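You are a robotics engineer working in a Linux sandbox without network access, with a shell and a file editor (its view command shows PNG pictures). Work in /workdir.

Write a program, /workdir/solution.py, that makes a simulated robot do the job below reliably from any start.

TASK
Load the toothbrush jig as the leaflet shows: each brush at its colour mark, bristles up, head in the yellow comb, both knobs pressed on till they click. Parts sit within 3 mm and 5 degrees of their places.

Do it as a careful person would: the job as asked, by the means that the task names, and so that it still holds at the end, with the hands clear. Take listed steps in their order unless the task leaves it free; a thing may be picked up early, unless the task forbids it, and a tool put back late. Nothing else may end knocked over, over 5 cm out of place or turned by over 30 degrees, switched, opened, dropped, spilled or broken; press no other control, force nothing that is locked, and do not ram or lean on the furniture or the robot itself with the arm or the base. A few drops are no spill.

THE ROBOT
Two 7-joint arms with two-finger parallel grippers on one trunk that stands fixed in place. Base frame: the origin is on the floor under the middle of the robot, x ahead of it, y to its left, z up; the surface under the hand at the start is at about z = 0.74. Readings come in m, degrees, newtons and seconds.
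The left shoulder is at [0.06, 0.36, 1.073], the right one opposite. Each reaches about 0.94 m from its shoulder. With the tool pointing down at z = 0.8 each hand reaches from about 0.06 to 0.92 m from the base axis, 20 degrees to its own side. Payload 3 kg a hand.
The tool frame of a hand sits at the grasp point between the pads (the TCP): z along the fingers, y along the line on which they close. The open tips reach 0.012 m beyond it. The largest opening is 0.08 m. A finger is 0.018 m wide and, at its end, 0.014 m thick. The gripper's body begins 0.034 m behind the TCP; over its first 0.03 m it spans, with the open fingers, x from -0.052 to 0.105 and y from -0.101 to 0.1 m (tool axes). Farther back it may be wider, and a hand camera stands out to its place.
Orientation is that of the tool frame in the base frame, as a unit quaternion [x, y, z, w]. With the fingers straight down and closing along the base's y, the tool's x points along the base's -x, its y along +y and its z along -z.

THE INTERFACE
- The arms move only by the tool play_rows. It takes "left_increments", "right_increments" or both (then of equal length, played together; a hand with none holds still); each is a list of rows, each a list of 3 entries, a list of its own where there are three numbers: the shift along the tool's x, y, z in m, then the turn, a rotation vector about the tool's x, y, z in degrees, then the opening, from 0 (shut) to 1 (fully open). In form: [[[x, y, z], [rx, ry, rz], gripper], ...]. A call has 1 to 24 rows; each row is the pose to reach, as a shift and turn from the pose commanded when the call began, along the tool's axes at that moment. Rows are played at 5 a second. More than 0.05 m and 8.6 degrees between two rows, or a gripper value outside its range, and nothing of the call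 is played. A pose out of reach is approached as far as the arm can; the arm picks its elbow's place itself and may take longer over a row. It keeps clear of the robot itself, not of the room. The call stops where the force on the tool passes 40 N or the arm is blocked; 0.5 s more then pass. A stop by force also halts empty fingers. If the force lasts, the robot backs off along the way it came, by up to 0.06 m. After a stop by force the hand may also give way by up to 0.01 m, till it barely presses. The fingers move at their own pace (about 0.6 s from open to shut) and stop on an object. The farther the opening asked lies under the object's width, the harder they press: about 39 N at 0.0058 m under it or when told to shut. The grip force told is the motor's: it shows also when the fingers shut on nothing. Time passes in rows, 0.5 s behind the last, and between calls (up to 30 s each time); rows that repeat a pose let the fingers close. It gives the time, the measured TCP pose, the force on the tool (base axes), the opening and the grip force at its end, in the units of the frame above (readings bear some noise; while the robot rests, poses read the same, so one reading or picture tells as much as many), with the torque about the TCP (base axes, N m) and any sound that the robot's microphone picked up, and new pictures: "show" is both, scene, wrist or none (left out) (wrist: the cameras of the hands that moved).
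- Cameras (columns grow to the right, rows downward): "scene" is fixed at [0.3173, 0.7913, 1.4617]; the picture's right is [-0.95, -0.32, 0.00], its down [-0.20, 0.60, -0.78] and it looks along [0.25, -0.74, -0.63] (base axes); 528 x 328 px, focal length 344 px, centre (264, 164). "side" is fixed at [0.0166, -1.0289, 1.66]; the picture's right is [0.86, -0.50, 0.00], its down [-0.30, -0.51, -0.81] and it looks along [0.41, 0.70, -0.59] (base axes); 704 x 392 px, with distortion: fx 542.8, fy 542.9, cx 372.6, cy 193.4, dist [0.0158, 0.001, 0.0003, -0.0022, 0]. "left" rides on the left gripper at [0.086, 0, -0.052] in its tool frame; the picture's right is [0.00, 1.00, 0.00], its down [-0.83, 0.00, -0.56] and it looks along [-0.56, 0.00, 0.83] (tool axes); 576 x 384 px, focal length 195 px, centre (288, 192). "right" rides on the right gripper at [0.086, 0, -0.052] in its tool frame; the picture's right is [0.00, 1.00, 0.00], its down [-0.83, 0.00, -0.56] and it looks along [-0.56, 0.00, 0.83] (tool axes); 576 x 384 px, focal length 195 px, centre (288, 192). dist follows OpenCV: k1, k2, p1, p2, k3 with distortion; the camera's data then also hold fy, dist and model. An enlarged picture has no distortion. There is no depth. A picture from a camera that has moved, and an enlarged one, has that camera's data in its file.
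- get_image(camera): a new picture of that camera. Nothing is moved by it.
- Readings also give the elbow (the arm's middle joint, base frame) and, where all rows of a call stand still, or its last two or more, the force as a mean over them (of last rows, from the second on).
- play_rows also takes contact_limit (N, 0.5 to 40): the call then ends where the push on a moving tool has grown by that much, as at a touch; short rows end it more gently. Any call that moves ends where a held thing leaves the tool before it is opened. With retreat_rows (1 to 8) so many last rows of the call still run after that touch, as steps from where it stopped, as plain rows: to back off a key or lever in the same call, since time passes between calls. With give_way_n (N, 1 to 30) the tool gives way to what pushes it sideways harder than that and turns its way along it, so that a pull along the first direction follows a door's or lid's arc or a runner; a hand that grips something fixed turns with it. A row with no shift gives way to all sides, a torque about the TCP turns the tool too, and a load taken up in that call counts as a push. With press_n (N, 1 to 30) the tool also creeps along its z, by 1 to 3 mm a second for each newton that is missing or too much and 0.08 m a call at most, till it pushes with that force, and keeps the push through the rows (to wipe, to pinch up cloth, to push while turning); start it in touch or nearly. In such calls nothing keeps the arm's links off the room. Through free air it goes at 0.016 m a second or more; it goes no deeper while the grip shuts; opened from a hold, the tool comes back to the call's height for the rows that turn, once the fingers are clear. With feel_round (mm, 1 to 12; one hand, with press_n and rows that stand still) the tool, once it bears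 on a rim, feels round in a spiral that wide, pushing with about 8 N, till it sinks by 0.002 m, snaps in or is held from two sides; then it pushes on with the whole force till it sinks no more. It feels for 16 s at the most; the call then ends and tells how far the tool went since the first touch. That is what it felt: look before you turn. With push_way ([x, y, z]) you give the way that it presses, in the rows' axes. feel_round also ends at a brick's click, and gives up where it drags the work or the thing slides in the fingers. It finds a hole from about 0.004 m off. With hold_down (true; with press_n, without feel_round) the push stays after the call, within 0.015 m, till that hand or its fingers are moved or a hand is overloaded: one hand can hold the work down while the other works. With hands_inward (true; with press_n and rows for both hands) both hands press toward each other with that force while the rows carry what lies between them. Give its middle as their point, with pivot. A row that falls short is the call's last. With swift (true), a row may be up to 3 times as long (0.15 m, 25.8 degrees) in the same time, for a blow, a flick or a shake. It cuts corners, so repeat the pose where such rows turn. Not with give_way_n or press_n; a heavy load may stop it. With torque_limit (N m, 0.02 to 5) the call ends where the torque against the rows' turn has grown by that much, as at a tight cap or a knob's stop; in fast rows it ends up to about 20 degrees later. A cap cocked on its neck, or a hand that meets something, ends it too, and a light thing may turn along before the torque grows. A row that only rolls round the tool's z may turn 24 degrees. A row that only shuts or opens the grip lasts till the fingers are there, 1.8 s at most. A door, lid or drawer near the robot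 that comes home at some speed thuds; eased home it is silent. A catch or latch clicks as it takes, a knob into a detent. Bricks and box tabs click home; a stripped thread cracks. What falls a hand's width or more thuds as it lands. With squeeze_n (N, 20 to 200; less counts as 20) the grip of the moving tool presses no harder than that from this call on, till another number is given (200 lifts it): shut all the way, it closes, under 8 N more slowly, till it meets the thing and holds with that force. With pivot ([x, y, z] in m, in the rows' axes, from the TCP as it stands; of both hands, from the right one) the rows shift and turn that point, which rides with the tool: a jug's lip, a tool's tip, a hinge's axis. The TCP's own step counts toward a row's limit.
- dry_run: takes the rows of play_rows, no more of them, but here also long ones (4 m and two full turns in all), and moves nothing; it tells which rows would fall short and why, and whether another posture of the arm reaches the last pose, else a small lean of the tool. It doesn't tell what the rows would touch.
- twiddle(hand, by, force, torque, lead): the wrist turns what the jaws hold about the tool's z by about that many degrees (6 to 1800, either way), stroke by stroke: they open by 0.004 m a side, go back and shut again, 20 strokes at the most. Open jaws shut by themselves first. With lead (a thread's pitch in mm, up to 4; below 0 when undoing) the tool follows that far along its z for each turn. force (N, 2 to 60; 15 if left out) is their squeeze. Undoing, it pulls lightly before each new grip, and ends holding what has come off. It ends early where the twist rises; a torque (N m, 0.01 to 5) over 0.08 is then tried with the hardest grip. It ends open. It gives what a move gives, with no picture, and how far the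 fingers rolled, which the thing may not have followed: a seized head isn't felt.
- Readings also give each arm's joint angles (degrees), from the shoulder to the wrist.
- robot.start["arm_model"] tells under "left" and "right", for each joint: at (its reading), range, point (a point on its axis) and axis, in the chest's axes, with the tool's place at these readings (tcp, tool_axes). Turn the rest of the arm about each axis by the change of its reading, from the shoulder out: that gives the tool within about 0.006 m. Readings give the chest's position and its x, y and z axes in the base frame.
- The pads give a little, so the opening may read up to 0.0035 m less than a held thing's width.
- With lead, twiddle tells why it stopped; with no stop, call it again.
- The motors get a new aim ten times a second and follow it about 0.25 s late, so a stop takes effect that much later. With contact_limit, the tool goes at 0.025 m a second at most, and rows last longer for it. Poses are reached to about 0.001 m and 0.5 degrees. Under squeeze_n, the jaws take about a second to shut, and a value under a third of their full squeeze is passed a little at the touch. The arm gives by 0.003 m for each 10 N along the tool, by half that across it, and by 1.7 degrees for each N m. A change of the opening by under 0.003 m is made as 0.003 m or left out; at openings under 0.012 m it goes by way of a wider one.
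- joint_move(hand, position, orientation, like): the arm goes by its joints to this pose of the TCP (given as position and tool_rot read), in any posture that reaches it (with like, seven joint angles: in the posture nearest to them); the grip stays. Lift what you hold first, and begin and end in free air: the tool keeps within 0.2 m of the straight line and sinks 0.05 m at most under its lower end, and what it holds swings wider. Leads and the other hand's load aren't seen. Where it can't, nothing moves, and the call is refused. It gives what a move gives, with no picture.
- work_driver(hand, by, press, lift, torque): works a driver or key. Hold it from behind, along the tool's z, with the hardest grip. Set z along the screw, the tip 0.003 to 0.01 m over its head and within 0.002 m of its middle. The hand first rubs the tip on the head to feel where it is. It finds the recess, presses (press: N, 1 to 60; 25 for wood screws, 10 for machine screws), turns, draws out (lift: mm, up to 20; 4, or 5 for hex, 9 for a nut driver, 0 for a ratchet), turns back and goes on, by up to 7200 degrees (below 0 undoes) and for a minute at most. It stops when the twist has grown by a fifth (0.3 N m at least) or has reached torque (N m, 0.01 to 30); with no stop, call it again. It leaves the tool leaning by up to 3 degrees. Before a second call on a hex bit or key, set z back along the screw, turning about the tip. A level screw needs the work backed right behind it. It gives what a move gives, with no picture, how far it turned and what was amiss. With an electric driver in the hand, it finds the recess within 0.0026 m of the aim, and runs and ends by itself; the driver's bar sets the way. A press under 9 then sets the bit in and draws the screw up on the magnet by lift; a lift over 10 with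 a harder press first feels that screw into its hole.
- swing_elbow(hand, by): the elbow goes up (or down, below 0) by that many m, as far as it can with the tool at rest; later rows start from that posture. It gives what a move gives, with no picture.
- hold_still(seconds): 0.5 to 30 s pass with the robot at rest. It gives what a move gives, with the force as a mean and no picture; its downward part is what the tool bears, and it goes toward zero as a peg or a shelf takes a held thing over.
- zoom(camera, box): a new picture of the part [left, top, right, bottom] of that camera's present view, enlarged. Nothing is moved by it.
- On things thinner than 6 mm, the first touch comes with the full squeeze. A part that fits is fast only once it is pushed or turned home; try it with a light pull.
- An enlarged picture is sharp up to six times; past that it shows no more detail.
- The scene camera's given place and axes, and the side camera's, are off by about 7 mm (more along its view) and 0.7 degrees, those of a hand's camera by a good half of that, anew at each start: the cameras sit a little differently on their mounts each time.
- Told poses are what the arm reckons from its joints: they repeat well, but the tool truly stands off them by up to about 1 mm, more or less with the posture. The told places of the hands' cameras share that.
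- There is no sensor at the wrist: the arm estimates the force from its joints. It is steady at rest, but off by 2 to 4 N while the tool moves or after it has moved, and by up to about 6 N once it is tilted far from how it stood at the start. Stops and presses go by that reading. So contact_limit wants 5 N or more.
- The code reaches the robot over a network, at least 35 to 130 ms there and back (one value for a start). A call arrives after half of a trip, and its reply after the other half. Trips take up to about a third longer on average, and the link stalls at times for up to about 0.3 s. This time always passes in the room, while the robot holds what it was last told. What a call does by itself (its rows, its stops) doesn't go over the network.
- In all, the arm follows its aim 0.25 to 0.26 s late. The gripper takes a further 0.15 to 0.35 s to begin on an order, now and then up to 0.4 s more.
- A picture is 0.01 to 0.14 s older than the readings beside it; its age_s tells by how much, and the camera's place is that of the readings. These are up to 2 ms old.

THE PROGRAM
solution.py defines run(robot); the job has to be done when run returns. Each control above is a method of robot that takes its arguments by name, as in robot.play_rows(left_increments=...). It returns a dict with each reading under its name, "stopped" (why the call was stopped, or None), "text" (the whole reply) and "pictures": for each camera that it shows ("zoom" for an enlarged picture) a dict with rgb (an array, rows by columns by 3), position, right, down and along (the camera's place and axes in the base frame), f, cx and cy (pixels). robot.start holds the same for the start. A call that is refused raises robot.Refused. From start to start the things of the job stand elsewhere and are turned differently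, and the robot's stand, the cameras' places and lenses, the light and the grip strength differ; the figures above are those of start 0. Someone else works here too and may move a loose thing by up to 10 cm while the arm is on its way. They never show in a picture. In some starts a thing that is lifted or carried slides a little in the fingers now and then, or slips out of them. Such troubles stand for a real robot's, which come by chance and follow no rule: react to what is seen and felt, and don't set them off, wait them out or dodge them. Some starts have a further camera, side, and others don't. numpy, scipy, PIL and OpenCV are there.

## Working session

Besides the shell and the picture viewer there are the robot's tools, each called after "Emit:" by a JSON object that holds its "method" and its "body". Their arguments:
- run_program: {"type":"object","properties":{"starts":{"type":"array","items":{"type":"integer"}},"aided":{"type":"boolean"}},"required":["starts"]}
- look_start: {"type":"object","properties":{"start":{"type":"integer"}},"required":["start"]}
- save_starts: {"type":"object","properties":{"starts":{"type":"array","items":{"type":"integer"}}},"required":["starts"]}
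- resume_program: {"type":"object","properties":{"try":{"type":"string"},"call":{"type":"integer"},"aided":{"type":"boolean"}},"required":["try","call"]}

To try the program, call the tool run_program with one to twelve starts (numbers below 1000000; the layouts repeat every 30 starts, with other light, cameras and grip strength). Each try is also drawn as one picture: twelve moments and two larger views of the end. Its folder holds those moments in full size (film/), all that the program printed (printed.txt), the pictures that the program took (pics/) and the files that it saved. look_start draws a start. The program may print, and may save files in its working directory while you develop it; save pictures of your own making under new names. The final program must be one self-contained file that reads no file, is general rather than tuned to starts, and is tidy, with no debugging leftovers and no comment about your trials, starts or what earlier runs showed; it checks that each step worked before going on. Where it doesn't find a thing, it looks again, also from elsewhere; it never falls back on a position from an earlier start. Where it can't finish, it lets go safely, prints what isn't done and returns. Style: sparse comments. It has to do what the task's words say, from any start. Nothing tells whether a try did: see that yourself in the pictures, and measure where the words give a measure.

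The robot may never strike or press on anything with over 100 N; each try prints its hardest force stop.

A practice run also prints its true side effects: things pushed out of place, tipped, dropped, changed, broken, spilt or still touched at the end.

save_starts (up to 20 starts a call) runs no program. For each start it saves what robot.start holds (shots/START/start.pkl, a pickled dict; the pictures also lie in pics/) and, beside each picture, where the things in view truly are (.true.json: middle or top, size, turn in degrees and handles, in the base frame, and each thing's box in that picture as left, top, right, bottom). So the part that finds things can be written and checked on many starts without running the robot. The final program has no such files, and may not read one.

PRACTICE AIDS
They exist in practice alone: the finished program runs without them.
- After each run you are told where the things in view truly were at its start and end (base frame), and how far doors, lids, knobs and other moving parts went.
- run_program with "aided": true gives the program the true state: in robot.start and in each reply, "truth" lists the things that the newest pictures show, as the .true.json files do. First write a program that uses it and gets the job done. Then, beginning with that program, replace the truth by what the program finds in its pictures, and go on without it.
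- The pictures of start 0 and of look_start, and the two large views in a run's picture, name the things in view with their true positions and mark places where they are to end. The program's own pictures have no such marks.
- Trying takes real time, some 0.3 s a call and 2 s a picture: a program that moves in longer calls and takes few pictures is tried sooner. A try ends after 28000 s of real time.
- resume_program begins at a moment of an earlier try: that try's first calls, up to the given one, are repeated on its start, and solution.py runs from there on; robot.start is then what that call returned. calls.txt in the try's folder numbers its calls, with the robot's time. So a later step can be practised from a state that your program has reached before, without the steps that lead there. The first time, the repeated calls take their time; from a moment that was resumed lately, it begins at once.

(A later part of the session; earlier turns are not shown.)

View /workdir/dev/m068.png

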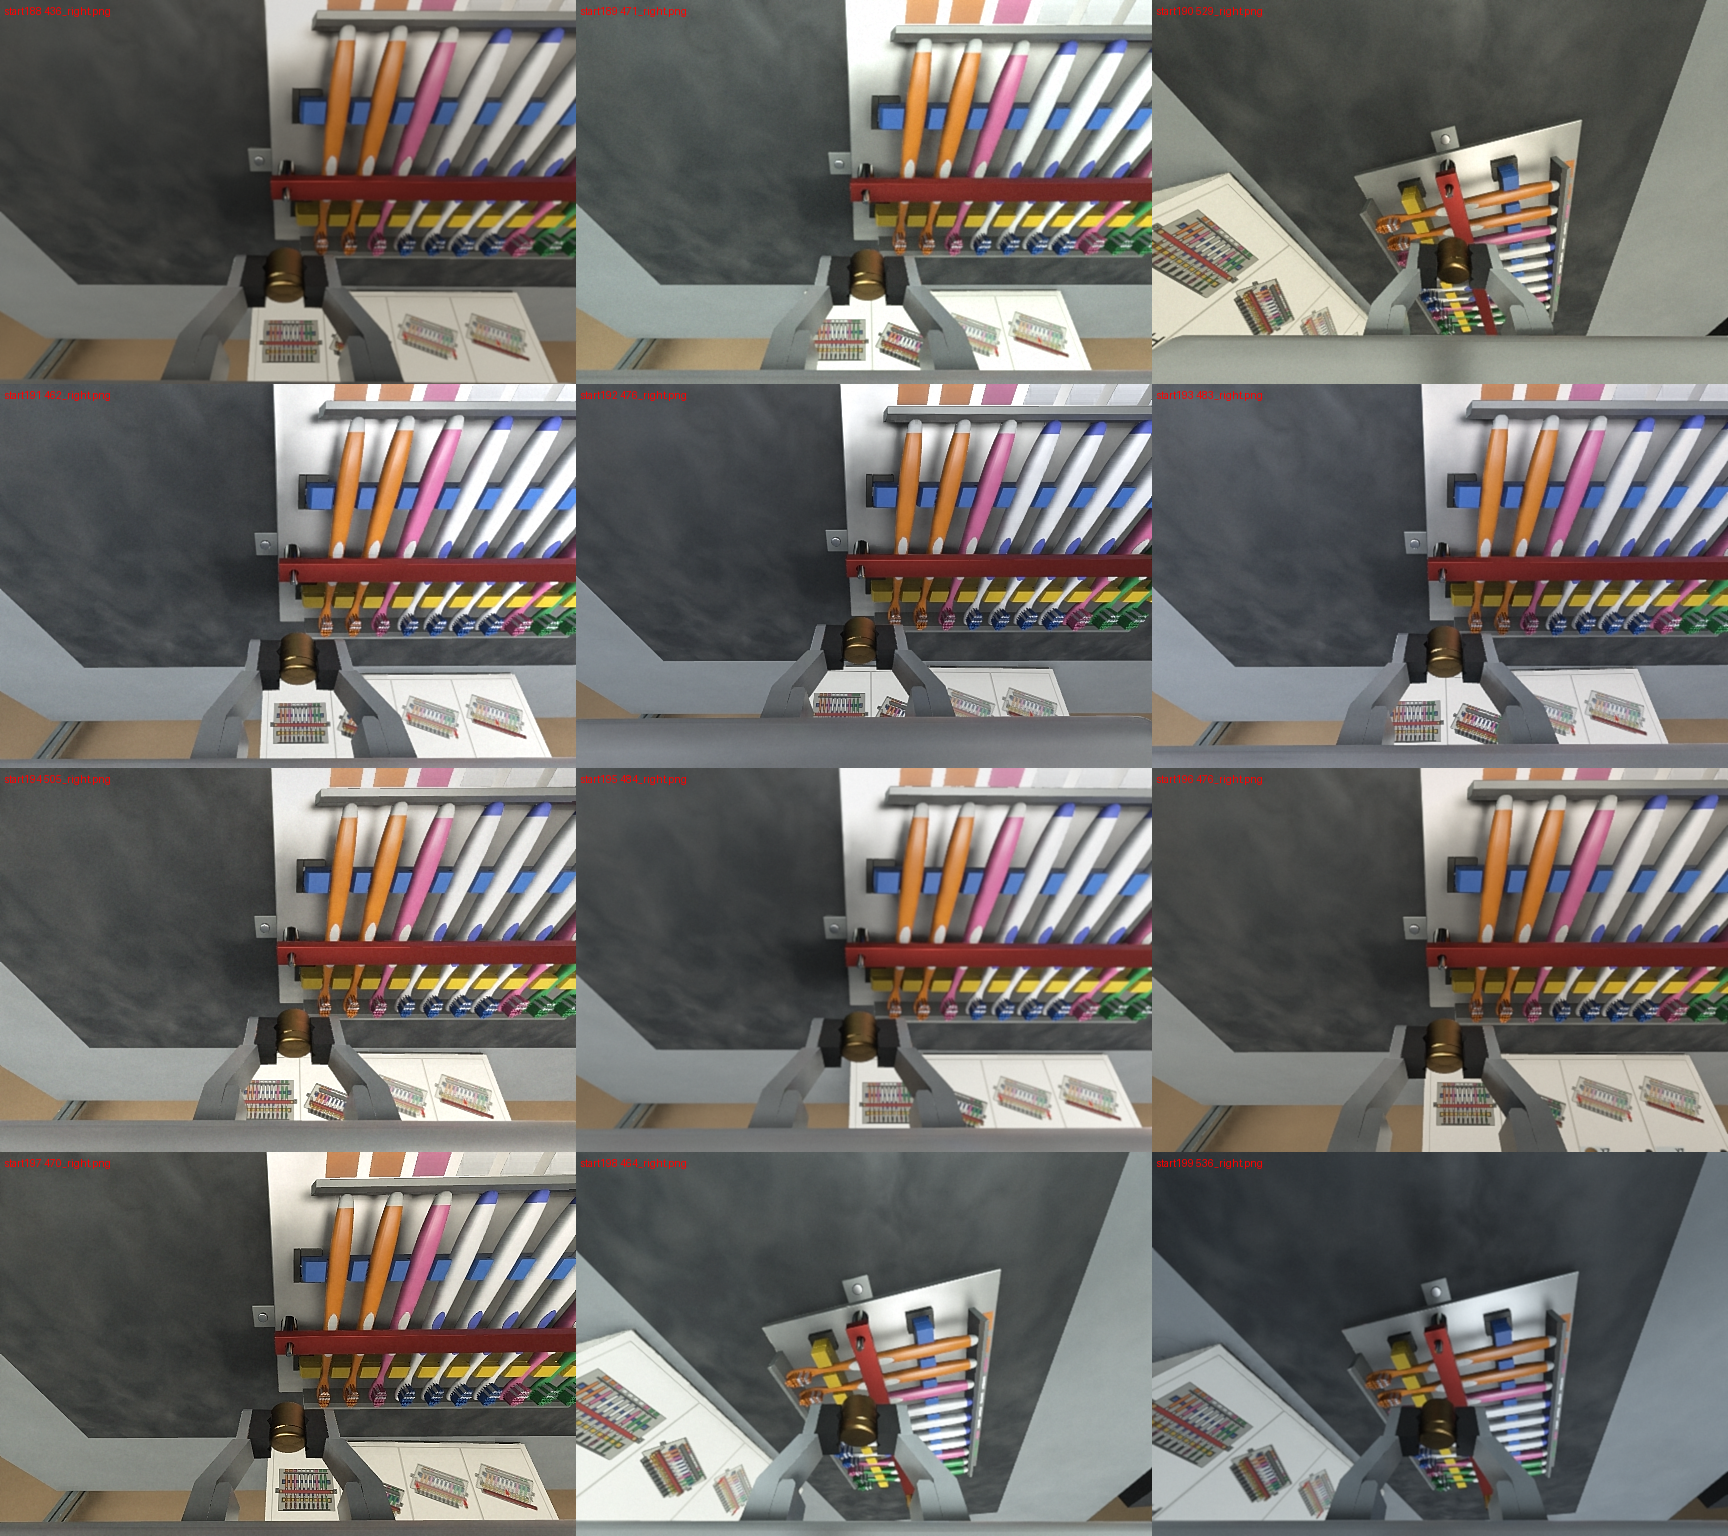

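```bash
cd /workdir && for d in runs/068_start*; do echo "== $d  $(cmp -s $d/solution.py solution.py && echo final) clicks: $(grep -ci click $d/calls.txt) thuds: $(grep -ci thud $d/calls.txt)"; cat $d/printed.txt | cut -c1-200 | head -12; done; head -5 runs/068_start190/calls.txt | cut -c1-250; python3 -m py_compile solution.py && echo ok
```

```text
== runs/068_start188  final clicks: 0 thuds: 0
The jig is loaded.
== runs/068_start189  final clicks: 0 thuds: 0
The jig is loaded.
== runs/068_start190  final clicks: 0 thuds: 0
Looking again: the red bar slipped out of the fingers.
The jig is loaded.
== runs/068_start191  final clicks: 0 thuds: 0
The jig is loaded.
== runs/068_start192  final clicks: 0 thuds: 0
Looking again: the yellow comb is not where it was.
The jig is loaded.
== runs/068_start193  final clicks: 0 thuds: 0
The jig is loaded.
== runs/068_start194  final clicks: 0 thuds: 0
Looking again: the white brush is not where it was.
The jig is loaded.
== runs/068_start195  final clicks: 0 thuds: 0
The jig is loaded.
== runs/068_start196  final clicks: 0 thuds: 0
The jig is loaded.
== runs/068_start197  final clicks: 0 thuds: 0
The jig is loaded.
== runs/068_start198  final clicks: 0 thuds: 0
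The jig is loaded.
== runs/068_start199  final clicks: 0 thuds: 0
Looking again: the brass knob is not where it was.
The jig is loaded.
1 3.4 s play_rows
2 4.8 s play_rows
3 4.9 s get_image
4 7.3 s play_rows
5 7.4 s zoom
ok
```

```bash
cd /workdir && grep -n -i "click" solution.py; sed -n '/def press_knob/,/^    def /p' solution.py | head -60; tail -75 solution.py
```

```text
773:        self.other, self.jig, self.part, self.hold, self.clicks = None, None, None, None, 0
788:        self.clicks += "snap" in heard or "click" in heard
1655:    def click(self, hand, knob, clicks):
1663:            if hand.clicks == clicks:
1667:        if hand.clicks == clicks:
1668:            raise Trouble("the knob did not click")
1672:        clicks = hand.clicks
1680:                self.click(hand, part, clicks)
                self.drag(hand, part, tool, shift)
                return
        self.snags.clear()
        raise Trouble(f"no {kind.name} is within reach")

    def free(self, hand):
        """Lays down what a hand holds, or takes the empty hand off the work."""
        if hand.part:
            hand.move(raised(hand.tool, 0.04), stride=0.015)
            hand.check_grip()
            self.lay_aside(hand)
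        elif hand.tool[2, 3] < TABLE_GUESS + 0.1:
            hand.grip(hand.gap + 4 * MM)
            hand.move(raised(hand.tool, HOVER), stride=0.015)

    def clear(self):
        for hand in sorted(self.hands, key=lambda hand: hand.part is not None):
            self.free(hand)

    def steps(self):
        yield from ((COMBS[colour], pose(COMB_X[colour] * MM, yaw=90)) for colour in COMBS)
        yield from ((BRUSHES[colour], pose(0, y * MM, COMB_FLOOR * MM)) for colour, y in zip(self.marks, SLOTS))
        yield BAR, pose(POST_X * MM, 0, SHOULDER * MM, 90)
        yield from ((KNOB, pose(POST_X * MM, y * MM, SHOULDER * MM + BAR.top)) for y in (POST_Y, -POST_Y))

    def open_steps(self):
        seats = [part.seat[:3, 3] for part in self.parts if part.seat is not None]
        return [(kind, local) for kind, local in self.steps() if all(norm(seat - local[:3, 3]) > MM for seat in seats)]

    def work(self):
        troubles, surveyed, inspected, tries = 0, 0, None, collections.Counter()
        while steps := self.open_steps():
            tries[len(steps)] += 1 + (surveyed < troubles)
            if tries[len(steps)] > 24:
                raise Lost(f"the {steps[0][0].name} could not be seated")
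            try:
                if surveyed < troubles:
                    self.clear()
                    self.survey()
                    surveyed = troubles
                fallen = [(kind, local) for kind, local in steps if any(map(self.fallen, self.loose(kind)))]
                kind, local = min(fallen, key=lambda step: step[0].sort == "comb", default=steps[0])
                if kind.sort == "comb" and self.seated("brush"):
                    self.unload()
                    continue
                if not fallen and kind is not KNOB and inspected != (troubles, kind is BAR):
                    self.inspect()
                    inspected = troubles, kind is BAR
                self.advance(kind, self.jig @ local)
            except Trouble as trouble:
                print(f"Looking again: {trouble}.")
                troubles += 1

    def leave(self):
        """Sets down whatever a hand still holds and parks both."""
        for hand in self.hands:
            with contextlib.suppress(Trouble, Lost, hand.robot.Refused):
                self.free(hand)
            with contextlib.suppress(Trouble, hand.robot.Refused):
                if hand.part:
                    hand.touch(raised(hand.tool, self.table - hand.tool[2, 3]))
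                    self.release(hand, hand.tool @ inv(hand.hold))
                self.park(hand)


def run(robot):
    cell = Cell(robot)
    try:
        cell.prepare()
        cell.work()
        print("The jig is loaded.")
    except Exception as reason:
        left = ", ".join(kind.name for kind, _ in cell.open_steps()) if cell.parts else "all parts"
        print(f"Giving up: {reason}. Not loaded: {left}.")
    cell.leave()
```

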